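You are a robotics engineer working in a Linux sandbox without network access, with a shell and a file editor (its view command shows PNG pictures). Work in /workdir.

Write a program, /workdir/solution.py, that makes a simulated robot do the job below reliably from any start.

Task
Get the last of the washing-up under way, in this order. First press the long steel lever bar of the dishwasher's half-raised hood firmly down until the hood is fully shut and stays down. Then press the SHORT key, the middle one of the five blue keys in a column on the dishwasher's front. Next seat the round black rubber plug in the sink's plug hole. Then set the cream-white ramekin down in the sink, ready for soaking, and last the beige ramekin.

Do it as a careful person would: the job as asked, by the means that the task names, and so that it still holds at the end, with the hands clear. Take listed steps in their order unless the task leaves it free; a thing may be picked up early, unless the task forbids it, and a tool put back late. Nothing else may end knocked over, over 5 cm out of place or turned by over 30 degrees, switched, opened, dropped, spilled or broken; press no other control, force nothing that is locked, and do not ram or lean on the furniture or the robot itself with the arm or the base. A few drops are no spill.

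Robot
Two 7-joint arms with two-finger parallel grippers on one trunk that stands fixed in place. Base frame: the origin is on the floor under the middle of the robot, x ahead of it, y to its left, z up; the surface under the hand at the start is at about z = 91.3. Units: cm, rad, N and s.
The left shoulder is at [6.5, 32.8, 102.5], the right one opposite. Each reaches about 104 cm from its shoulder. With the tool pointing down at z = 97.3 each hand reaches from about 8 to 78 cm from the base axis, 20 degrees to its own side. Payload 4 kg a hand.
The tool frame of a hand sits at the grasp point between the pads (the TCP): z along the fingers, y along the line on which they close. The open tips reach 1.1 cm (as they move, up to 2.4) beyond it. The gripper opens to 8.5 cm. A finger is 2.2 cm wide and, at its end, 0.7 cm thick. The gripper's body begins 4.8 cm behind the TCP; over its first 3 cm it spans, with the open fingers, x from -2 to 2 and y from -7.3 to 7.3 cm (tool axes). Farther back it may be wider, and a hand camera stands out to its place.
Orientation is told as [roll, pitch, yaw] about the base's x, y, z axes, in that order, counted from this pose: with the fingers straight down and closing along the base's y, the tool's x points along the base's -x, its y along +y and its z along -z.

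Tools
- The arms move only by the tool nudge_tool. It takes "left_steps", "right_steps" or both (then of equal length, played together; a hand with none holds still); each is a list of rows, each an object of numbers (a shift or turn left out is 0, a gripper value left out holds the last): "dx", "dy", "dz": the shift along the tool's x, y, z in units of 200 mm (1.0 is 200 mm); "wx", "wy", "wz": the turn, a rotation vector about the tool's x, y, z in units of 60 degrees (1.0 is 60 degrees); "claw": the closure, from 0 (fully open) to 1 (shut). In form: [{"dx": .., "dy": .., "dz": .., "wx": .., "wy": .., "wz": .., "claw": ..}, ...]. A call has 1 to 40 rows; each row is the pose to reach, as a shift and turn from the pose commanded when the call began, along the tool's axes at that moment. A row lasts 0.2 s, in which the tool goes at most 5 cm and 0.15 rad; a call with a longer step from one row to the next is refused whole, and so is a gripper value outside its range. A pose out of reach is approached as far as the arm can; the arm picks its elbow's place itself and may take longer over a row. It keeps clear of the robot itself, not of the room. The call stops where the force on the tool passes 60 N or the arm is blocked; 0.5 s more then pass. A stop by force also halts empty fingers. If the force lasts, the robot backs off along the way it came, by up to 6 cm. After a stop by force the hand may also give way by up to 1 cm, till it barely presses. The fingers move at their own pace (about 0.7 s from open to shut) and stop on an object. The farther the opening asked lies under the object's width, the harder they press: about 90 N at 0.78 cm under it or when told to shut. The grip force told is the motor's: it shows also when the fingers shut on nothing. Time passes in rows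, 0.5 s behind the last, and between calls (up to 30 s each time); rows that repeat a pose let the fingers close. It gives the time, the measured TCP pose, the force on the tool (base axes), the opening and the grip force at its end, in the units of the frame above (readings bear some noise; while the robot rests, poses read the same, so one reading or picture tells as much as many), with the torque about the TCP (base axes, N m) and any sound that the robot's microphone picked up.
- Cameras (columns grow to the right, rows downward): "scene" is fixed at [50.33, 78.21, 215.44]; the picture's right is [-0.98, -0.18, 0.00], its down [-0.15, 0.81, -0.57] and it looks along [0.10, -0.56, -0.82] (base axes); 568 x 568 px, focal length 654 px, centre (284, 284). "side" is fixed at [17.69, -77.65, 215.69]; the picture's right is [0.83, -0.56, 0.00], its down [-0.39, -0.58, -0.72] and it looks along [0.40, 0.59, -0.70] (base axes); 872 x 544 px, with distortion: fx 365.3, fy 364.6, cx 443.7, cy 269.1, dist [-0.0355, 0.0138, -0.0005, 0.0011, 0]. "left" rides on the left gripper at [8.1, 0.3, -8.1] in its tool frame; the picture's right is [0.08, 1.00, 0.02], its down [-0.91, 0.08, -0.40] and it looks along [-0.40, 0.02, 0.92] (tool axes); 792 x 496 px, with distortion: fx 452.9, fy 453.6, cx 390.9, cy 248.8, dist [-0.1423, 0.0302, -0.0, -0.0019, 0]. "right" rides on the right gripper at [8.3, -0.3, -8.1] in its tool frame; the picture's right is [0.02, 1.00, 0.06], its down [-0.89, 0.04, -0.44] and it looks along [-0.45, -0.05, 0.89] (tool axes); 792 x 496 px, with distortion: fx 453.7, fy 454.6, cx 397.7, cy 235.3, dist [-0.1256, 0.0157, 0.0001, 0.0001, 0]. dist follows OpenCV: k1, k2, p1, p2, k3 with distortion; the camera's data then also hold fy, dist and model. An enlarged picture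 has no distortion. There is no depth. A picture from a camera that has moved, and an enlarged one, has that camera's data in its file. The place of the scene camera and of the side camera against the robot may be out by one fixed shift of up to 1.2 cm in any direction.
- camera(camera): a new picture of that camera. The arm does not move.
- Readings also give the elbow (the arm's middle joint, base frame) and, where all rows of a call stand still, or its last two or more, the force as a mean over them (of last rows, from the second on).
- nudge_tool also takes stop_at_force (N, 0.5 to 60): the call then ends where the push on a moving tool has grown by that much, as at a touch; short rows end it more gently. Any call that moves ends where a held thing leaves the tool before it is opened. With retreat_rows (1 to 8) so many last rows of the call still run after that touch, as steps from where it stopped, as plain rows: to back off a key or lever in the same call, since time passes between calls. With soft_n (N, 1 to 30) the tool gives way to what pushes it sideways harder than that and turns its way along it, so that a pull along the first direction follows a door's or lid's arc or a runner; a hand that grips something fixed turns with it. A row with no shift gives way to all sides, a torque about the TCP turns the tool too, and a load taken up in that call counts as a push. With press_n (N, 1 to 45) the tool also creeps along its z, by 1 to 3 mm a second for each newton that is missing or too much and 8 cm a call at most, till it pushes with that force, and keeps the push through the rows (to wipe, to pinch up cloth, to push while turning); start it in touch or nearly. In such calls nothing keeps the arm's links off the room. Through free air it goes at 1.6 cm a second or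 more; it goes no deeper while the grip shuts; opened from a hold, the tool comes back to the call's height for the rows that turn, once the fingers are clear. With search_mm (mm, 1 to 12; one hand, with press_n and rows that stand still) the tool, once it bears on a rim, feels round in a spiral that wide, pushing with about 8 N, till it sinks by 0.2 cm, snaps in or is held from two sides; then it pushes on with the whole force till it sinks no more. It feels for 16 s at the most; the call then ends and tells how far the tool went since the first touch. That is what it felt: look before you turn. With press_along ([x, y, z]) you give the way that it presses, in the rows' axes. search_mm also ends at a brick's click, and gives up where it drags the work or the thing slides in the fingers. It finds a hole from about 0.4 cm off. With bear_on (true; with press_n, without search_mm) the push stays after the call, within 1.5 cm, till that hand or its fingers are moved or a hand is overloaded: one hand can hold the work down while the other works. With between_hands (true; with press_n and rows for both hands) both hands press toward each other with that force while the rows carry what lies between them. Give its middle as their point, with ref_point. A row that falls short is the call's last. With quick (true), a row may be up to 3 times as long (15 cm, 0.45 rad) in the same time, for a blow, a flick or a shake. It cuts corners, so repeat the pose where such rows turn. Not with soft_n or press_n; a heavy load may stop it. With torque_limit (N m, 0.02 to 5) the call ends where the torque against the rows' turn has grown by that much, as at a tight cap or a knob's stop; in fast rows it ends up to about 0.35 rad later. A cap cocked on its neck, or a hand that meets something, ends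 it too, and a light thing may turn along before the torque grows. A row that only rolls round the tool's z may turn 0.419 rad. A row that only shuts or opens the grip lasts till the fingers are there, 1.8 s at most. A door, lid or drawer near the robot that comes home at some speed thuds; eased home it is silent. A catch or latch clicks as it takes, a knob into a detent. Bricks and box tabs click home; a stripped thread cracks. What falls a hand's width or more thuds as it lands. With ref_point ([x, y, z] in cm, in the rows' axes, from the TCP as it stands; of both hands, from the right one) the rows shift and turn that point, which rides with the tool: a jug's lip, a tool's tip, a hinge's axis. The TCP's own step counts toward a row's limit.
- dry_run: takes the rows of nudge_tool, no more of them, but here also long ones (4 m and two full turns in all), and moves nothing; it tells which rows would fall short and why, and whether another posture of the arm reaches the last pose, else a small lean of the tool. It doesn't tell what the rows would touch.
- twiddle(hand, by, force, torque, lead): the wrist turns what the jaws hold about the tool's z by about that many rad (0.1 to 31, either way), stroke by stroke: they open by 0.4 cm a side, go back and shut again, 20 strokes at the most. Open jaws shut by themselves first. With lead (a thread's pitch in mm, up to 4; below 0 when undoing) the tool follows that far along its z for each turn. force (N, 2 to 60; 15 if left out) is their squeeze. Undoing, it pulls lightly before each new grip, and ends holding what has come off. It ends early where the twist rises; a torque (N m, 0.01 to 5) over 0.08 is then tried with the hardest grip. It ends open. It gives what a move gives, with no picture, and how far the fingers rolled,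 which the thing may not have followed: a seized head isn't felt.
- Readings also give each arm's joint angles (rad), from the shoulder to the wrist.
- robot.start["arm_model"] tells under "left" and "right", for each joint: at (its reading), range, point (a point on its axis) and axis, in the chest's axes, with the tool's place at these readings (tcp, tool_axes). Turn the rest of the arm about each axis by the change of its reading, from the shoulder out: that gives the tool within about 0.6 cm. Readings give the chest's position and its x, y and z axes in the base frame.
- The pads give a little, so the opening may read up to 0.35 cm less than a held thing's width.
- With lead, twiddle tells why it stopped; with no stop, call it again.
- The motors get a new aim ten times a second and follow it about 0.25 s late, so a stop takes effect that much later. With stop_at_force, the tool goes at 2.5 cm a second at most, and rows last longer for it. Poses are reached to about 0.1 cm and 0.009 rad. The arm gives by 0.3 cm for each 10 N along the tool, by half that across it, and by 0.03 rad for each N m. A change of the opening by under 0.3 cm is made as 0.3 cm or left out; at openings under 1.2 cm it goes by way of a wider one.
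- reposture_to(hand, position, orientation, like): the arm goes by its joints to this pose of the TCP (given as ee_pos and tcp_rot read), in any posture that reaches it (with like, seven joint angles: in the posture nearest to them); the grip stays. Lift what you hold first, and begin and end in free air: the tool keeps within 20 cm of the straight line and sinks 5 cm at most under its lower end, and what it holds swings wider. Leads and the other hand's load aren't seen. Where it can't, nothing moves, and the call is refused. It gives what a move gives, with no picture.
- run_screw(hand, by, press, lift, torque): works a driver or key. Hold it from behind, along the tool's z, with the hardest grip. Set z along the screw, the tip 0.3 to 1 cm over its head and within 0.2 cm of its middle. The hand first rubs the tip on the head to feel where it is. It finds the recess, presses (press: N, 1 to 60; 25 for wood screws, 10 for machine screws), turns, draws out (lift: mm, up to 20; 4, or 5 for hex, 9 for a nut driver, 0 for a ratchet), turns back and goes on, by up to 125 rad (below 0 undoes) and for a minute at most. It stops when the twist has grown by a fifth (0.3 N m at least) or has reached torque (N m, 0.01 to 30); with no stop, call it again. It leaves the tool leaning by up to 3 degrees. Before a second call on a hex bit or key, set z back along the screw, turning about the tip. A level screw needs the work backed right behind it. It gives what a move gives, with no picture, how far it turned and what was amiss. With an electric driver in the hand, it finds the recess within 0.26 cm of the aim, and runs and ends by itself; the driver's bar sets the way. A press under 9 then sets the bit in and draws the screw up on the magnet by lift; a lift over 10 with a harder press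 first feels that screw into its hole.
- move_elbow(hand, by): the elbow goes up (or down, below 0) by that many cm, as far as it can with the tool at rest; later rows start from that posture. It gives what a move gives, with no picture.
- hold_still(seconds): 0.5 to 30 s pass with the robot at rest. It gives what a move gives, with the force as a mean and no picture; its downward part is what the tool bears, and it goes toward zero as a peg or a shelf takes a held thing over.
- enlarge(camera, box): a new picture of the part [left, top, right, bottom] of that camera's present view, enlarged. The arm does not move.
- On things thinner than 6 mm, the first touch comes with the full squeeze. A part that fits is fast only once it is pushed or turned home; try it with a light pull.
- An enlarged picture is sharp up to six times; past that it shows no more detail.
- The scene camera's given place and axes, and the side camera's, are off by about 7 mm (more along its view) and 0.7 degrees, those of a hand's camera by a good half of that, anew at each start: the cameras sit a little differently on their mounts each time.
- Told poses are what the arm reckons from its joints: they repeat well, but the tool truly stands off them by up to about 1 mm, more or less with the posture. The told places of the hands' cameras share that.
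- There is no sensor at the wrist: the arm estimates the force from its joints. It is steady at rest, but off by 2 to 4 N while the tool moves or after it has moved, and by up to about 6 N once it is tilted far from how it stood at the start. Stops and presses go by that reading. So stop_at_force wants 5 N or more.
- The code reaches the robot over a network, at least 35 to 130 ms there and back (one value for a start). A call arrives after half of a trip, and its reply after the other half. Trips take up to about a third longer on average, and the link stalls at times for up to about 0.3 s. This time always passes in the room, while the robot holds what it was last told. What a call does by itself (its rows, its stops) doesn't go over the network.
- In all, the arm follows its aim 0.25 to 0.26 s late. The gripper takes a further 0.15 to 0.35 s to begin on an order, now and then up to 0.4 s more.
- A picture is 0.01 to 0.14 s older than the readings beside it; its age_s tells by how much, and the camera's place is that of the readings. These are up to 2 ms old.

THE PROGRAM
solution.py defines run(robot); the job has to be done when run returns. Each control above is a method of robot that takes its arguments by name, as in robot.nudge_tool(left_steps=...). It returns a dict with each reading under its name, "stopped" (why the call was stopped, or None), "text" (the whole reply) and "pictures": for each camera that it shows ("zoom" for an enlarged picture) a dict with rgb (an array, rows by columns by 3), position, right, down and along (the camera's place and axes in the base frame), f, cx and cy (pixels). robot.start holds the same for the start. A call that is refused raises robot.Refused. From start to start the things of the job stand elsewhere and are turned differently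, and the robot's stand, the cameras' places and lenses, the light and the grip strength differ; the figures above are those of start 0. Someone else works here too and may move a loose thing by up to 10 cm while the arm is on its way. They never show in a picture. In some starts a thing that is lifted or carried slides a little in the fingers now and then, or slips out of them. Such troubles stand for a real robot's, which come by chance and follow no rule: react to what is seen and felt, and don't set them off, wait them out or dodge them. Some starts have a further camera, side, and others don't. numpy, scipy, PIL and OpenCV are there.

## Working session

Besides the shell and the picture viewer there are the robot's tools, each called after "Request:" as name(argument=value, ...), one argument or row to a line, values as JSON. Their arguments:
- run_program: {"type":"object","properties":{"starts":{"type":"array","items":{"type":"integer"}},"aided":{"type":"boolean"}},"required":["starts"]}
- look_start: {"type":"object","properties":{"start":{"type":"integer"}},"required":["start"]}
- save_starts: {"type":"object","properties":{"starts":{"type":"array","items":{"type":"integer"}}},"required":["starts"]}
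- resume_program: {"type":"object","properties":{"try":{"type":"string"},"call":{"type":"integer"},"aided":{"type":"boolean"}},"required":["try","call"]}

Start 0 reads:
clock: 0.0
left_ee_pos: [37.39, 33.56, 112.95]
left_tcp_rot: [0.0, -0.002, 0.002]
left_ft_force: [0.0, 0.0, 0.0]
left_wrist_torque: [0.0, 0.0, 0.0]
left_grip_width: 8.52
left_gripper_force: 0.1
left_joint angles: [1.904, -0.579, 1.161, 1.62, 0.538, 1.749, 2.435]
left_elbow: [14.19, 54.01, 137.98]
right_ee_pos: [37.28, -33.62, 112.93]
right_tcp_rot: [0.002, 0.002, -0.002]
right_ft_force: [0.0, 0.0, 0.0]
right_wrist_torque: [0.0, 0.0, 0.0]
right_grip_width: 8.52
right_gripper_force: 0.0
right_joint angles: [2.037, -0.735, 1.045, 1.618, 0.651, 1.874, 2.238]
right_elbow: [19.18, -57.41, 134.1]
chest position: [0.01, -0.01, 102.48]
chest axes: [[1.0, 0.0, 0.0], [0.0, 1.0, 0.0], [0.0, 0.0, 1.0]]
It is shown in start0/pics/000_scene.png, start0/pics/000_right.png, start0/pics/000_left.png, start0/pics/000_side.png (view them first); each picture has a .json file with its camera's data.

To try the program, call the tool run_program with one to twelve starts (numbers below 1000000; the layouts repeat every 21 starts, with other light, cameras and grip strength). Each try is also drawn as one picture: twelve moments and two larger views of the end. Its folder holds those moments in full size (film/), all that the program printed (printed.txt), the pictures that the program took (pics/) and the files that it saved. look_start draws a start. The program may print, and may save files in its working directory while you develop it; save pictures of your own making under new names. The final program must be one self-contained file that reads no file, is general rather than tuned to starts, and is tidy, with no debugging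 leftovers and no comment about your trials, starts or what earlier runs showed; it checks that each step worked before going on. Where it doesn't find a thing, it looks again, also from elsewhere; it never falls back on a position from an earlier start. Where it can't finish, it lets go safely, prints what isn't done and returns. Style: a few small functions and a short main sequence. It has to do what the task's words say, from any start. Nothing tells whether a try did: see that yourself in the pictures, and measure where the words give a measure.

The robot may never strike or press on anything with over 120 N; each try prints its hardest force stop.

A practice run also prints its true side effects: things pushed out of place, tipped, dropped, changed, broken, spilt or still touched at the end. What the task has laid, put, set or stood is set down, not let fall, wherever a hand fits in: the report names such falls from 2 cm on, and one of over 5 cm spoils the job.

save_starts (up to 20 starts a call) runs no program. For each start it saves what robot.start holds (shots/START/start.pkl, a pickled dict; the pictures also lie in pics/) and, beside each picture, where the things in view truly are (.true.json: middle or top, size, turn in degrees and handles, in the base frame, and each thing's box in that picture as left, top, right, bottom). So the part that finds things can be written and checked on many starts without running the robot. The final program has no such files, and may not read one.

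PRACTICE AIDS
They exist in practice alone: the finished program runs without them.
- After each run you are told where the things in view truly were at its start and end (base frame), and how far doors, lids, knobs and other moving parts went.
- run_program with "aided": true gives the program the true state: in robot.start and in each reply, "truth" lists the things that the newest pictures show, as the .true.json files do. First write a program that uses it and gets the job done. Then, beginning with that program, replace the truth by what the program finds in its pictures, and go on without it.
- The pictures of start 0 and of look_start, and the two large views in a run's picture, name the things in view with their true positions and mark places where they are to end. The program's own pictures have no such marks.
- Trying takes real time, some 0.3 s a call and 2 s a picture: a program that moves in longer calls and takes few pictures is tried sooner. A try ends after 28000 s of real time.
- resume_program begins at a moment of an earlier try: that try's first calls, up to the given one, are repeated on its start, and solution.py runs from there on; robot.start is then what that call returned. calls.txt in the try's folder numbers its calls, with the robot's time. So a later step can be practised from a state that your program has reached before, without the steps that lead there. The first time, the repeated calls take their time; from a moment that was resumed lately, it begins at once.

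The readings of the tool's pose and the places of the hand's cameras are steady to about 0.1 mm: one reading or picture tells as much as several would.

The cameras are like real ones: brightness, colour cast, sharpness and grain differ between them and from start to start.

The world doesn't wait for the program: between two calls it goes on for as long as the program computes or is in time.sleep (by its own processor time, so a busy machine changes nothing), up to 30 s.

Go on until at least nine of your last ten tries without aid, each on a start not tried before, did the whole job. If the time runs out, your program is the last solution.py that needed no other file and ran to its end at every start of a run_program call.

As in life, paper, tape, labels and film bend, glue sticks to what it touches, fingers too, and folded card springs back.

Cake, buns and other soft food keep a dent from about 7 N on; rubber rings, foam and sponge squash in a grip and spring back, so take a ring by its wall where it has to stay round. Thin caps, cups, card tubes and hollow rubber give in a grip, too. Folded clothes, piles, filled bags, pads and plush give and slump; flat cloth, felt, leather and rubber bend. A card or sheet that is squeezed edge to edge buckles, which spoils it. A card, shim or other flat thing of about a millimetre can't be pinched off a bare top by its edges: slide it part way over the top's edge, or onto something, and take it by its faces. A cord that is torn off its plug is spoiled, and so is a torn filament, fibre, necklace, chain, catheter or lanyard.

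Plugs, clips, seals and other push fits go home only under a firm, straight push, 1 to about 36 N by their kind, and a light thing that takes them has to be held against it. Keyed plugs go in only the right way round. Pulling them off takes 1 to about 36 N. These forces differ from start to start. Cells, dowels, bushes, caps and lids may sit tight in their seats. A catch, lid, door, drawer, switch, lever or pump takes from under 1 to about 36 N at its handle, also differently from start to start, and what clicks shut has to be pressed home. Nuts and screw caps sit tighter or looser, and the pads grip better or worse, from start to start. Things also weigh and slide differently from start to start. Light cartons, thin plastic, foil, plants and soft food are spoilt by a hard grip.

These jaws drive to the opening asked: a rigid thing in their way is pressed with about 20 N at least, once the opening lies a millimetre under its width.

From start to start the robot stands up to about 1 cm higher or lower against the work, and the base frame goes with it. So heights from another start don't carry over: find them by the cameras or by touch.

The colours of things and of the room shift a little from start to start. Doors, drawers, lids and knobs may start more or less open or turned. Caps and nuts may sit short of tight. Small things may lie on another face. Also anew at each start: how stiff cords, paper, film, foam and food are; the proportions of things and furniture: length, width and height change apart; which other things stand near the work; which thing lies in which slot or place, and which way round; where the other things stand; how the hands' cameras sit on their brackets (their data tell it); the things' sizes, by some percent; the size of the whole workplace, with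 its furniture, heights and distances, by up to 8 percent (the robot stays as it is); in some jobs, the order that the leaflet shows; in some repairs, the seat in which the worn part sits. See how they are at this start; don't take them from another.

```bash
cd /workdir; ls -laR . | head -50; cat start0/pics/*.json; nproc; free -g; python3 -c "import cv2, scipy, numpy; print(cv2.__version__, scipy.__version__, numpy.__version__)"; pip list 2>/dev/null
```

```text
.:
total 16
drwxr-xr-x  4 agent agent 4096 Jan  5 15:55 .
drwxr-xr-x 22 root  root  4096 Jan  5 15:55 ..
drwxr-xr-x  2 agent agent 4096 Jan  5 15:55 pics
drwxr-xr-x  3 agent agent 4096 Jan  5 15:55 start0

./pics:
total 8
drwxr-xr-x 2 agent agent 4096 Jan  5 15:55 .
drwxr-xr-x 4 agent agent 4096 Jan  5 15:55 ..

./start0:
total 12
drwxr-xr-x 3 agent agent 4096 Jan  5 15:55 .
drwxr-xr-x 4 agent agent 4096 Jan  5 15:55 ..
drwxr-xr-x 2 agent agent 4096 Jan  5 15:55 pics

./start0/pics:
total 2152
drwxr-xr-x 2 agent agent   4096 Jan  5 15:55 .
drwxr-xr-x 3 agent agent   4096 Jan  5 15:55 ..
-rw-r--r-- 1 agent agent    270 Jan  1  1970 000_left.json
-rw-r--r-- 1 agent agent 547559 Jan  1  1970 000_left.png
-rw-r--r-- 1 agent agent    276 Jan  1  1970 000_right.json
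-rw-r--r-- 1 agent agent 454435 Jan  1  1970 000_right.png
-rw-r--r-- 1 agent agent    196 Jan  1  1970 000_scene.json
-rw-r--r-- 1 agent agent 550107 Jan  1  1970 000_scene.png
-rw-r--r-- 1 agent agent    276 Jan  1  1970 000_side.json
-rw-r--r-- 1 agent agent 619444 Jan  1  1970 000_side.png
{"position": [29.3, 33.8, 120.95], "right": [-0.0855, 0.9962, -0.0144], "down": [0.9122, 0.0841, 0.401], "along": [0.4008, 0.0211, -0.916], "f": 452.9, "cx": 390.9, "cy": 248.8, "fy": 453.6, "dist": [-0.1423, 0.0302, -0.0, -0.0019, 0], "model": "radial", "age_s": 0.029}{"position": [29.0, -34.03, 120.98], "right": [-0.0159, 0.9983, -0.0567], "down": [0.8956, 0.0394, 0.4432], "along": [0.4446, -0.0437, -0.8947], "f": 453.7, "cx": 397.7, "cy": 235.3, "fy": 454.6, "dist": [-0.1256, 0.0157, 0.0001, 0.0001, 0], "model": "radial", "age_s": 0.015}{"position": [50.33, 78.21, 215.44], "right": [-0.9836, -0.1805, 0.0], "down": [-0.1482, 0.8078, -0.5705], "along": [0.103, -0.5612, -0.8213], "f": 654.3, "cx": 284.0, "cy": 284.0, "age_s": 0.128}{"position": [17.69, -77.65, 215.69], "right": [0.8258, -0.5639, 0.0], "down": [-0.3935, -0.5763, -0.7162], "along": [0.4039, 0.5915, -0.6979], "f": 365.3, "cx": 443.7, "cy": 269.1, "fy": 364.6, "dist": [-0.0355, 0.0138, -0.0005, 0.0011, 0], "model": "radial", "age_s": 0.096}2
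               total        used        free      shared  buff/cache   available
Mem:               3           0           3           0           0           3
Swap:              0           0           0
4.12.0 1.16.1 2.3.5
```

View /workdir/start0/pics/000_scene.png

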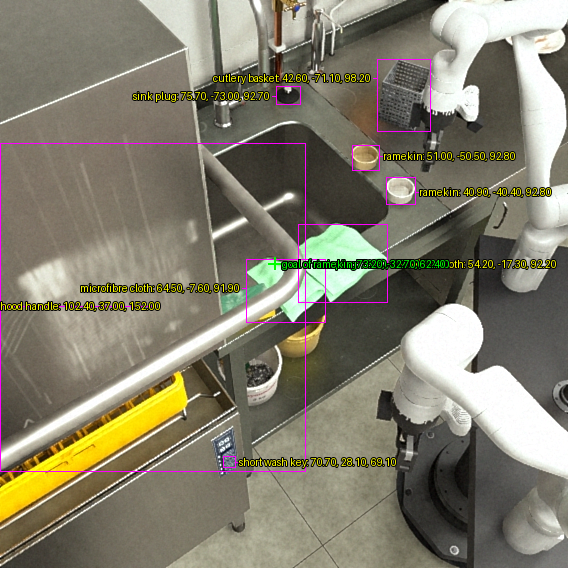

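View /workdir/start0/pics/000_side.png

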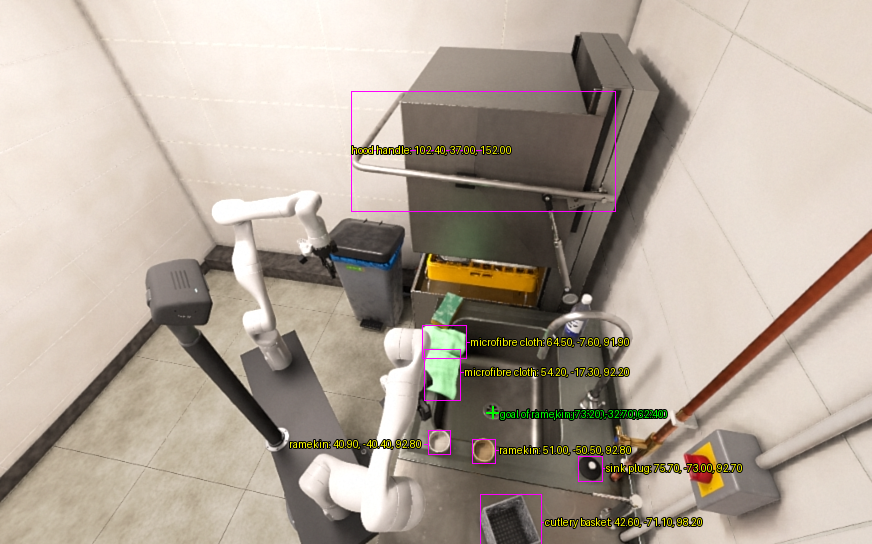

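View /workdir/start0/pics/000_left.png

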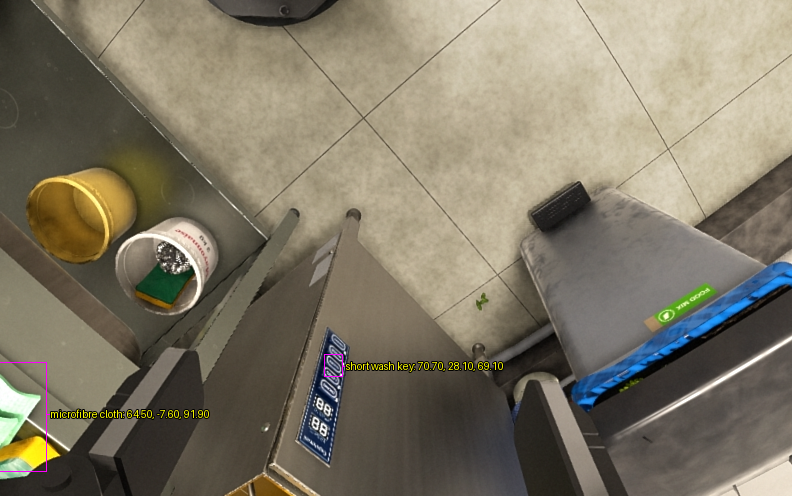

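View /workdir/start0/pics/000_right.png

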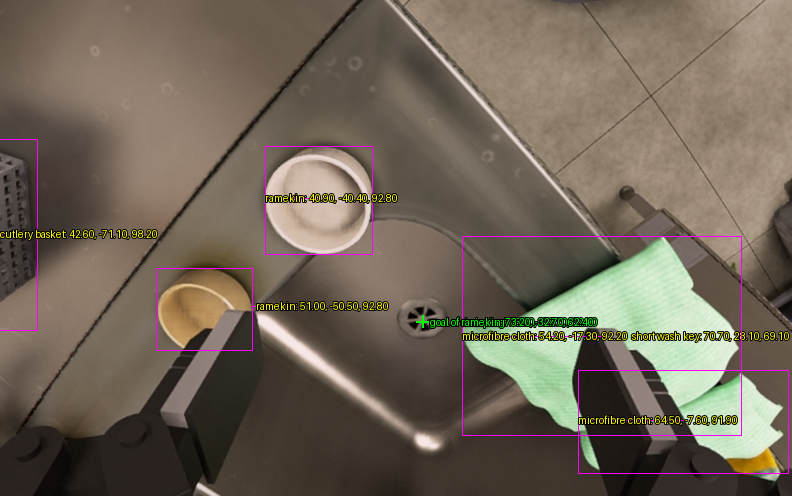

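Request:
save_starts(
  starts=[0,1,2,3,4,5,6,7,8,9,10,11,12,13,14,15,16,17,18,19],
)

```text
shots/0: start.pkl, pics/000_scene.true.json, pics/000_right.true.json, pics/000_left.true.json, pics/000_side.true.json
shots/1: start.pkl, pics/000_scene.true.json, pics/000_right.true.json, pics/000_left.true.json, pics/000_side.true.json
shots/2: start.pkl, pics/000_scene.true.json, pics/000_right.true.json, pics/000_left.true.json, pics/000_side.true.json
shots/3: start.pkl, pics/000_scene.true.json, pics/000_right.true.json, pics/000_left.true.json, pics/000_side.true.json
shots/4: start.pkl, pics/000_scene.true.json, pics/000_right.true.json, pics/000_left.true.json, pics/000_side.true.json
shots/5: start.pkl, pics/000_scene.true.json, pics/000_right.true.json, pics/000_left.true.json, pics/000_side.true.json
shots/6: start.pkl, pics/000_scene.true.json, pics/000_right.true.json, pics/000_left.true.json, pics/000_side.true.json
shots/7: start.pkl, pics/000_scene.true.json, pics/000_right.true.json, pics/000_left.true.json, pics/000_side.true.json
shots/8: start.pkl, pics/000_scene.true.json, pics/000_right.true.json, pics/000_left.true.json, pics/000_side.true.json
shots/9: start.pkl, pics/000_scene.true.json, pics/000_right.true.json, pics/000_left.true.json, pics/000_side.true.json
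shots/10: start.pkl, pics/000_scene.true.json, pics/000_right.true.json, pics/000_left.true.json, pics/000_side.true.json
shots/11: start.pkl, pics/000_scene.true.json, pics/000_right.true.json, pics/000_left.true.json, pics/000_side.true.json
shots/12: start.pkl, pics/000_scene.true.json, pics/000_right.true.json, pics/000_left.true.json, pics/000_side.true.json
shots/13: start.pkl, pics/000_scene.true.json, pics/000_right.true.json, pics/000_left.true.json, pics/000_side.true.json
shots/14: start.pkl, pics/000_scene.true.json, pics/000_right.true.json, pics/000_left.true.json, pics/000_side.true.json
shots/15: start.pkl, pics/000_scene.true.json, pics/000_right.true.json, pics/000_left.true.json, pics/000_side.true.json
shots/16: start.pkl, pics/000_scene.true.json, pics/000_right.true.json, pics/000_left.true.json, pics/000_side.true.json
shots/17: start.pkl, pics/000_scene.true.json, pics/000_right.true.json, pics/000_left.true.json, pics/000_side.true.json
shots/18: start.pkl, pics/000_scene.true.json, pics/000_right.true.json, pics/000_left.true.json, pics/000_side.true.json
shots/19: start.pkl, pics/000_scene.true.json, pics/000_right.true.json, pics/000_left.true.json, pics/000_side.true.json
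```

```bash
cd /workdir; ls -la shots/0 shots/0/pics; for f in shots/0/pics/*.true.json; do echo $f; cat $f; echo; done; python3 -c "
import pickle, pprint
d=pickle.load(open('shots/0/start.pkl','rb'))
for k,v in d.items():
    if k=='pictures':
        for c,p in v.items(): print(c,{a:(b if a!='rgb' else b.shape) for a,b in p.items()})
    else: print(k); pprint.pprint(v,width=160)
"
```

```text
shots/0:
total 4656
drwxr-xr-x  3 agent agent    4096 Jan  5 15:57 .
drwxr-xr-x 22 agent agent    4096 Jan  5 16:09 ..
drwxr-xr-x  2 agent agent    4096 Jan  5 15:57 pics
-rw-r--r--  1 agent agent 4753324 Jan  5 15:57 start.pkl

shots/0/pics:
total 2220
drwxr-xr-x 2 agent agent   4096 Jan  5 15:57 .
drwxr-xr-x 3 agent agent   4096 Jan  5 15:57 ..
-rw-r--r-- 1 agent agent    270 Jan  1  1970 000_left.json
-rw-r--r-- 1 agent agent 569502 Jan  1  1970 000_left.png
-rw-r--r-- 1 agent agent   1762 Jan  1  1970 000_left.true.json
-rw-r--r-- 1 agent agent    276 Jan  1  1970 000_right.json
-rw-r--r-- 1 agent agent 463498 Jan  1  1970 000_right.png
-rw-r--r-- 1 agent agent   1878 Jan  1  1970 000_right.true.json
-rw-r--r-- 1 agent agent    196 Jan  1  1970 000_scene.json
-rw-r--r-- 1 agent agent 560189 Jan  1  1970 000_scene.png
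-rw-r--r-- 1 agent agent   1933 Jan  1  1970 000_scene.true.json
-rw-r--r-- 1 agent agent    276 Jan  1  1970 000_side.json
-rw-r--r-- 1 agent agent 628566 Jan  1  1970 000_side.png
-rw-r--r-- 1 agent agent   1907 Jan  1  1970 000_side.true.json
shots/0/pics/000_left.true.json
{"time_s": 0.0, "things": [{"name": "hood handle", "centre": [102.4, 37.0, 152.0], "handles": [[70.4, 49.8, 153.2], [65.5, 22.4, 152.7]], "moves": "turns", "axis": [0.7, 0.72, 0.0], "pivot": [114.2, -24.9, 150.4], "now": 30.0, "shut_open": [0.0, 60.0]}, {"name": "short wash key", "centre": [70.7, 28.1, 69.1], "handles": [[70.5, 28.2, 69.1]], "moves": "slides", "axis": [0.72, -0.7, 0.0], "now": -0.0, "shut_open": [0.0, 0.2], "box": [324, 354, 342, 376]}, {"name": "sink plug", "centre": [75.7, -73.0, 92.7], "size": [7.0, 7.0, 2.9], "yaw": 41.0, "tilt": 0, "foot_top_z": [91.3, 94.2]}, {"name": "plug hole", "top": [73.2, -32.7, 62.4], "size": [2.4, 2.4], "yaw": -134.0}, {"name": "ramekin", "centre": [40.9, -40.4, 92.8], "size": [7.0, 6.7, 3.0], "yaw": -138.0, "tilt": 0, "foot_top_z": [91.3, 94.3]}, {"name": "sink", "top": [73.2, -32.7, 62.4], "size": [42.0, 35.0], "yaw": -134.0}, {"name": "ramekin", "centre": [51.0, -50.5, 92.8], "size": [7.0, 6.7, 3.0], "yaw": -152.0, "tilt": 0, "foot_top_z": [91.3, 94.3]}, {"name": "microfibre cloth", "centre": [54.2, -17.3, 92.2], "corners": [[54.3, -29.3, 88.8], [65.8, -17.2, 89.6], [53.5, -5.4, 90.2], [42.4, -17.1, 94.0]], "top_z": 96.0, "own_corners": [[53.5, -5.4, 90.2], [53.1, -6.2, 91.9], [65.8, -17.2, 89.6], [64.7, -16.2, 88.2]], "lies_open": 0.46}, {"name": "cutlery basket", "centre": [42.6, -71.1, 98.2], "size": [11.0, 11.0, 12.5], "yaw": -107.0, "tilt": 0, "foot_top_z": [92.0, 104.5]}, {"name": "microfibre cloth", "centre": [64.5, -7.6, 91.9], "corners": [[68.9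, -15.4, 88.7], [74.1, -9.8, 90.2], [60.8, 2.3, 91.4], [55.1, -6.0, 93.9]], "top_z": 95.0, "own_corners": [[60.8, 2.3, 91.4], [61.8, 1.2, 93.7], [74.1, -9.8, 90.2], [72.3, -6.3, 87.6]], "lies_open": 0.48, "box": [-30, 362, 46, 471]}]}
shots/0/pics/000_right.true.json
{"time_s": 0.0, "things": [{"name": "hood handle", "centre": [102.4, 37.0, 152.0], "handles": [[70.4, 49.8, 153.2], [65.5, 22.4, 152.7]], "moves": "turns", "axis": [0.7, 0.72, 0.0], "pivot": [114.2, -24.9, 150.4], "now": 30.0, "shut_open": [0.0, 60.0]}, {"name": "short wash key", "centre": [70.7, 28.1, 69.1], "handles": [[70.5, 28.2, 69.1]], "moves": "slides", "axis": [0.72, -0.7, 0.0], "now": -0.0, "shut_open": [0.0, 0.2], "box": [802, 332, 815, 345]}, {"name": "sink plug", "centre": [75.7, -73.0, 92.7], "size": [7.0, 7.0, 2.9], "yaw": 41.0, "tilt": 0, "foot_top_z": [91.3, 94.2]}, {"name": "plug hole", "top": [73.2, -32.7, 62.4], "size": [2.4, 2.4], "yaw": -134.0}, {"name": "ramekin", "centre": [40.9, -40.4, 92.8], "size": [7.0, 6.7, 3.0], "yaw": -138.0, "tilt": 0, "foot_top_z": [91.3, 94.3], "box": [265, 146, 372, 254]}, {"name": "sink", "top": [73.2, -32.7, 62.4], "size": [42.0, 35.0], "yaw": -134.0}, {"name": "ramekin", "centre": [51.0, -50.5, 92.8], "size": [7.0, 6.7, 3.0], "yaw": -152.0, "tilt": 0, "foot_top_z": [91.3, 94.3], "box": [157, 268, 252, 350]}, {"name": "microfibre cloth", "centre": [54.2, -17.3, 92.2], "corners": [[54.3, -29.3, 88.8], [65.8, -17.2, 89.6], [53.5, -5.4, 90.2], [42.4, -17.1, 94.0]], "top_z": 96.0, "own_corners": [[53.5, -5.4, 90.2], [53.1, -6.2, 91.9], [65.8, -17.2, 89.6], [64.7, -16.2, 88.2]], "lies_open": 0.46, "box": [462, 236, 741, 435]}, {"name": "cutlery basket", "centre": [42.6, -71.1, 98.2], "size": [11.0, 11.0, 12.5], "yaw": -107.0, "tilt": 0, "foot_top_z": [92.0, 104.5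], "box": [-31, 139, 37, 330]}, {"name": "microfibre cloth", "centre": [64.5, -7.6, 91.9], "corners": [[68.9, -15.4, 88.7], [74.1, -9.8, 90.2], [60.8, 2.3, 91.4], [55.1, -6.0, 93.9]], "top_z": 95.0, "own_corners": [[60.8, 2.3, 91.4], [61.8, 1.2, 93.7], [74.1, -9.8, 90.2], [72.3, -6.3, 87.6]], "lies_open": 0.48, "box": [578, 370, 788, 473]}]}
shots/0/pics/000_scene.true.json
{"time_s": 0.0, "things": [{"name": "hood handle", "centre": [102.4, 37.0, 152.0], "handles": [[70.4, 49.8, 153.2], [65.5, 22.4, 152.7]], "moves": "turns", "axis": [0.7, 0.72, 0.0], "pivot": [114.2, -24.9, 150.4], "now": 30.0, "shut_open": [0.0, 60.0], "box": [0, 143, 305, 471]}, {"name": "short wash key", "centre": [70.7, 28.1, 69.1], "handles": [[70.5, 28.2, 69.1]], "moves": "slides", "axis": [0.72, -0.7, 0.0], "now": -0.0, "shut_open": [0.0, 0.2], "box": [223, 456, 235, 467]}, {"name": "sink plug", "centre": [75.7, -73.0, 92.7], "size": [7.0, 7.0, 2.9], "yaw": 41.0, "tilt": 0, "foot_top_z": [91.3, 94.2], "box": [276, 86, 300, 104]}, {"name": "plug hole", "top": [73.2, -32.7, 62.4], "size": [2.4, 2.4], "yaw": -134.0}, {"name": "ramekin", "centre": [40.9, -40.4, 92.8], "size": [7.0, 6.7, 3.0], "yaw": -138.0, "tilt": 0, "foot_top_z": [91.3, 94.3], "box": [386, 177, 415, 204]}, {"name": "sink", "top": [73.2, -32.7, 62.4], "size": [42.0, 35.0], "yaw": -134.0}, {"name": "ramekin", "centre": [51.0, -50.5, 92.8], "size": [7.0, 6.7, 3.0], "yaw": -152.0, "tilt": 0, "foot_top_z": [91.3, 94.3], "box": [352, 145, 379, 170]}, {"name": "microfibre cloth", "centre": [54.2, -17.3, 92.2], "corners": [[54.3, -29.3, 88.8], [65.8, -17.2, 89.6], [53.5, -5.4, 90.2], [42.4, -17.1, 94.0]], "top_z": 96.0, "own_corners": [[53.5, -5.4, 90.2], [53.1, -6.2, 91.9], [65.8, -17.2, 89.6], [64.7, -16.2, 88.2]], "lies_open": 0.46, "box":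 [298, 224, 387, 302]}, {"name": "cutlery basket", "centre": [42.6, -71.1, 98.2], "size": [11.0, 11.0, 12.5], "yaw": -107.0, "tilt": 0, "foot_top_z": [92.0, 104.5], "box": [377, 59, 430, 131]}, {"name": "microfibre cloth", "centre": [64.5, -7.6, 91.9], "corners": [[68.9, -15.4, 88.7], [74.1, -9.8, 90.2], [60.8, 2.3, 91.4], [55.1, -6.0, 93.9]], "top_z": 95.0, "own_corners": [[60.8, 2.3, 91.4], [61.8, 1.2, 93.7], [74.1, -9.8, 90.2], [72.3, -6.3, 87.6]], "lies_open": 0.48, "box": [246, 259, 325, 322]}]}
shots/0/pics/000_side.true.json
{"time_s": 0.0, "things": [{"name": "hood handle", "centre": [102.4, 37.0, 152.0], "handles": [[70.4, 49.8, 153.2], [65.5, 22.4, 152.7]], "moves": "turns", "axis": [0.7, 0.72, 0.0], "pivot": [114.2, -24.9, 150.4], "now": 30.0, "shut_open": [0.0, 60.0], "box": [351, 91, 615, 211]}, {"name": "short wash key", "centre": [70.7, 28.1, 69.1], "handles": [[70.5, 28.2, 69.1]], "moves": "slides", "axis": [0.72, -0.7, 0.0], "now": -0.0, "shut_open": [0.0, 0.2]}, {"name": "sink plug", "centre": [75.7, -73.0, 92.7], "size": [7.0, 7.0, 2.9], "yaw": 41.0, "tilt": 0, "foot_top_z": [91.3, 94.2], "box": [578, 456, 602, 481]}, {"name": "plug hole", "top": [73.2, -32.7, 62.4], "size": [2.4, 2.4], "yaw": -134.0}, {"name": "ramekin", "centre": [40.9, -40.4, 92.8], "size": [7.0, 6.7, 3.0], "yaw": -138.0, "tilt": 0, "foot_top_z": [91.3, 94.3], "box": [428, 430, 450, 454]}, {"name": "sink", "top": [73.2, -32.7, 62.4], "size": [42.0, 35.0], "yaw": -134.0}, {"name": "ramekin", "centre": [51.0, -50.5, 92.8], "size": [7.0, 6.7, 3.0], "yaw": -152.0, "tilt": 0, "foot_top_z": [91.3, 94.3], "box": [472, 439, 495, 463]}, {"name": "microfibre cloth", "centre": [54.2, -17.3, 92.2], "corners": [[54.3, -29.3, 88.8], [65.8, -17.2, 89.6], [53.5, -5.4, 90.2], [42.4, -17.1, 94.0]], "top_z":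 96.0, "own_corners": [[53.5, -5.4, 90.2], [53.1, -6.2, 91.9], [65.8, -17.2, 89.6], [64.7, -16.2, 88.2]], "lies_open": 0.46, "box": [424, 349, 460, 400]}, {"name": "cutlery basket", "centre": [42.6, -71.1, 98.2], "size": [11.0, 11.0, 12.5], "yaw": -107.0, "tilt": 0, "foot_top_z": [92.0, 104.5], "box": [480, 494, 541, 550]}, {"name": "microfibre cloth", "centre": [64.5, -7.6, 91.9], "corners": [[68.9, -15.4, 88.7], [74.1, -9.8, 90.2], [60.8, 2.3, 91.4], [55.1, -6.0, 93.9]], "top_z": 95.0, "own_corners": [[60.8, 2.3, 91.4], [61.8, 1.2, 93.7], [74.1, -9.8, 90.2], [72.3, -6.3, 87.6]], "lies_open": 0.48, "box": [422, 325, 466, 358]}]}
stopped
None
text
('clock: 0.0\n'
 'left_ee_pos: [37.39, 33.56, 112.95]\n'
 'left_tcp_rot: [0.0, -0.002, 0.002]\n'
 'left_ft_force: [0.0, 0.0, 0.0]\n'
 'left_wrist_torque: [0.0, 0.0, 0.0]\n'
 'left_grip_width: 8.52\n'
 'left_gripper_force: 0.1\n'
 'left_joint angles: [1.904, -0.579, 1.161, 1.62, 0.538, 1.749, 2.435]\n'
 'left_elbow: [14.19, 54.01, 137.98]\n'
 'right_ee_pos: [37.28, -33.62, 112.93]\n'
 'right_tcp_rot: [0.002, 0.002, -0.002]\n'
 'right_ft_force: [0.0, 0.0, 0.0]\n'
 'right_wrist_torque: [0.0, 0.0, 0.0]\n'
 'right_grip_width: 8.52\n'
 'right_gripper_force: 0.0\n'
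 'right_joint angles: [2.037, -0.735, 1.045, 1.618, 0.651, 1.874, 2.238]\n'
 'right_elbow: [19.18, -57.41, 134.1]\n'
 'chest position: [0.01, -0.01, 102.48]\n'
 'chest axes: [[1.0, 0.0, 0.0], [0.0, 1.0, 0.0], [0.0, 0.0, 1.0]]')
clock
0.0
left_ee_pos
[37.39, 33.56, 112.95]
left_tcp_rot
[0.0, -0.002, 0.002]
left_ft_force
[0.0, 0.0, 0.0]
left_wrist_torque
[0.0, 0.0, 0.0]
left_grip_width
8.52
left_gripper_force
0.1
left_joint angles
[1.904, -0.579, 1.161, 1.62, 0.538, 1.749, 2.435]
left_elbow
[14.19, 54.01, 137.98]
right_ee_pos
[37.28, -33.62, 112.93]
right_tcp_rot
[0.002, 0.002, -0.002]
right_ft_force
[0.0, 0.0, 0.0]
right_wrist_torque
[0.0, 0.0, 0.0]
right_grip_width
8.52
right_gripper_force
0.0
right_joint angles
[2.037, -0.735, 1.045, 1.618, 0.651, 1.874, 2.238]
right_elbow
[19.18, -57.41, 134.1]
chest position
[0.01, -0.01, 102.48]
chest axes
[[1.0, 0.0, 0.0], [0.0, 1.0, 0.0], [0.0, 0.0, 1.0]]
scene {'position': array([ 50.33,  78.21, 215.44]), 'right': array([-0.9836, -0.1805,  0.    ]), 'down': array([-0.1482,  0.8078, -0.5705]), 'along': array([ 0.103 , -0.5612, -0.8213]), 'f': 654.3, 'cx': 284.0, 'cy': 284.0, 'age_s': 0.128, 'rgb': (568, 568, 3)}
right {'position': array([ 29.  , -34.03, 120.98]), 'right': array([-0.0159,  0.9983, -0.0567]), 'down': array([0.8956, 0.0394, 0.4432]), 'along': array([ 0.4446, -0.0437, -0.8947]), 'f': 453.7, 'cx': 397.7, 'cy': 235.3, 'fy': 454.6, 'dist': array([-1.256e-01,  1.570e-02,  1.000e-04,  1.000e-04,  0.000e+00]), 'model': 'radial', 'age_s': 0.015, 'rgb': (496, 792, 3)}
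left {'position': array([ 29.3 ,  33.8 , 120.95]), 'right': array([-0.0855,  0.9962, -0.0144]), 'down': array([0.9122, 0.0841, 0.401 ]), 'along': array([ 0.4008,  0.0211, -0.916 ]), 'f': 452.9, 'cx': 390.9, 'cy': 248.8, 'fy': 453.6, 'dist': array([-0.1423,  0.0302, -0.    , -0.0019,  0.    ]), 'model': 'radial', 'age_s': 0.029, 'rgb': (496, 792, 3)}
side {'position': array([ 17.69, -77.65, 215.69]), 'right': array([ 0.8258, -0.5639,  0.    ]), 'down': array([-0.3935, -0.5763, -0.7162]), 'along': array([ 0.4039,  0.5915, -0.6979]), 'f': 365.3, 'cx': 443.7, 'cy': 269.1, 'fy': 364.6, 'dist': array([-0.0355,  0.0138, -0.0005,  0.0011,  0.    ]), 'model': 'radial', 'age_s': 0.096, 'rgb': (544, 872, 3)}
arm_model
{'left': {'at': [1.90363, -0.57997, 1.16134, 1.61949, 0.53721, 1.74812, 2.43439],
          'axis': [[0.0, 0.0, -1.0],
                   [0.9451, -0.3267, 0.0],
                   [0.179, 0.518, 0.8365],
                   [0.627, 0.5951, -0.5027],
                   [0.7486, -0.6389, 0.1772],
                   [0.6491, 0.7607, 0.0011],
                   [0.0014, 0.0003, -1.0]],
          'point': [[6.0, 33.0, -12.84],
                    [6.51, 32.82, 0.0],
                    [10.88, 43.51, 17.6],
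                    [14.24, 54.03, 35.52],
                    [29.45, 40.33, 39.53],
                    [37.36, 33.55, 41.41],
                    [37.38, 33.54, 24.66]],
          'range': [[-3.05433, 3.05433],
                    [-2.19911, 2.19911],
                    [-3.05433, 3.05433],
                    [0.03491, 2.53073],
                    [-3.05433, 3.05433],
                    [-2.04204, 2.04204],
                    [-3.05433, 3.05433]],
          'slides': [False, False, False, False, False, False, False],
          'tcp': [37.4, 33.55, 10.46],
          'tool_axes': [[-1.0, -0.0009, -0.0014], [-0.0009, 1.0, 0.0003], [0.0014, 0.0003, -1.0]]},
 'right': {'at': [2.03593, -0.73409, 1.04632, 1.61862, 0.65066, 1.87431, 2.23751],
           'axis': [[0.0, 0.0, 1.0],
                    [-0.8937, -0.4486, 0.0],
                    [-0.3005, 0.5987, -0.7425],
                    [-0.7359, 0.3497, 0.5798],
                    [-0.5918, -0.7484, -0.2996],
                    [-0.7849, 0.6197, 0.0024],
                    [0.0014, -0.002, 1.0]],
           'point': [[6.0, -33.0, -12.84],
                     [6.48, -32.76, 0.0],
                     [13.37, -45.07, 15.62],
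                     [19.22, -57.44, 31.61],
                     [31.09, -41.62, 38.22],
                     [37.34, -33.68, 41.4],
                     [37.31, -33.64, 24.65]],
           'range': [[-3.05433, 3.05433],
                     [-2.19911, 2.19911],
                     [-3.05433, 3.05433],
                     [0.03491, 2.53073],
                     [-3.05433, 3.05433],
                     [-2.04204, 2.04204],
                     [-3.05433, 3.05433]],
           'slides': [False, False, False, False, False, False, False],
           'tcp': [37.29, -33.61, 10.45],
           'tool_axes': [[-1.0, 0.0017, 0.0014], [0.0017, 1.0, 0.002], [-0.0014, 0.002, -1.0]]}}
```

Request:
save_starts(
  starts=[20,21,22,23,24,25,26,27,28,29,30,31,32,33,34,35,36,37,38,39],
)

```text
shots/20: start.pkl, pics/000_scene.true.json, pics/000_right.true.json, pics/000_left.true.json, pics/000_side.true.json
shots/21: start.pkl, pics/000_scene.true.json, pics/000_right.true.json, pics/000_left.true.json, pics/000_side.true.json
shots/22: start.pkl, pics/000_scene.true.json, pics/000_right.true.json, pics/000_left.true.json, pics/000_side.true.json
shots/23: start.pkl, pics/000_scene.true.json, pics/000_right.true.json, pics/000_left.true.json, pics/000_side.true.json
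shots/24: start.pkl, pics/000_scene.true.json, pics/000_right.true.json, pics/000_left.true.json, pics/000_side.true.json
shots/25: start.pkl, pics/000_scene.true.json, pics/000_right.true.json, pics/000_left.true.json, pics/000_side.true.json
shots/26: start.pkl, pics/000_scene.true.json, pics/000_right.true.json, pics/000_left.true.json, pics/000_side.true.json
shots/27: start.pkl, pics/000_scene.true.json, pics/000_right.true.json, pics/000_left.true.json, pics/000_side.true.json
shots/28: start.pkl, pics/000_scene.true.json, pics/000_right.true.json, pics/000_left.true.json, pics/000_side.true.json
shots/29: start.pkl, pics/000_scene.true.json, pics/000_right.true.json, pics/000_left.true.json, pics/000_side.true.json
shots/30: start.pkl, pics/000_scene.true.json, pics/000_right.true.json, pics/000_left.true.json, pics/000_side.true.json
shots/31: start.pkl, pics/000_scene.true.json, pics/000_right.true.json, pics/000_left.true.json, pics/000_side.true.json
shots/32: start.pkl, pics/000_scene.true.json, pics/000_right.true.json, pics/000_left.true.json, pics/000_side.true.json
shots/33: start.pkl, pics/000_scene.true.json, pics/000_right.true.json, pics/000_left.true.json, pics/000_side.true.json
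shots/34: start.pkl, pics/000_scene.true.json, pics/000_right.true.json, pics/000_left.true.json, pics/000_side.true.json
shots/35: start.pkl, pics/000_scene.true.json, pics/000_right.true.json, pics/000_left.true.json, pics/000_side.true.json
shots/36: start.pkl, pics/000_scene.true.json, pics/000_right.true.json, pics/000_left.true.json, pics/000_side.true.json
shots/37: start.pkl, pics/000_scene.true.json, pics/000_right.true.json, pics/000_left.true.json, pics/000_side.true.json
shots/38: start.pkl, pics/000_scene.true.json, pics/000_right.true.json, pics/000_left.true.json, pics/000_side.true.json
shots/39: start.pkl, pics/000_scene.true.json, pics/000_right.true.json, pics/000_left.true.json, pics/000_side.true.json
```

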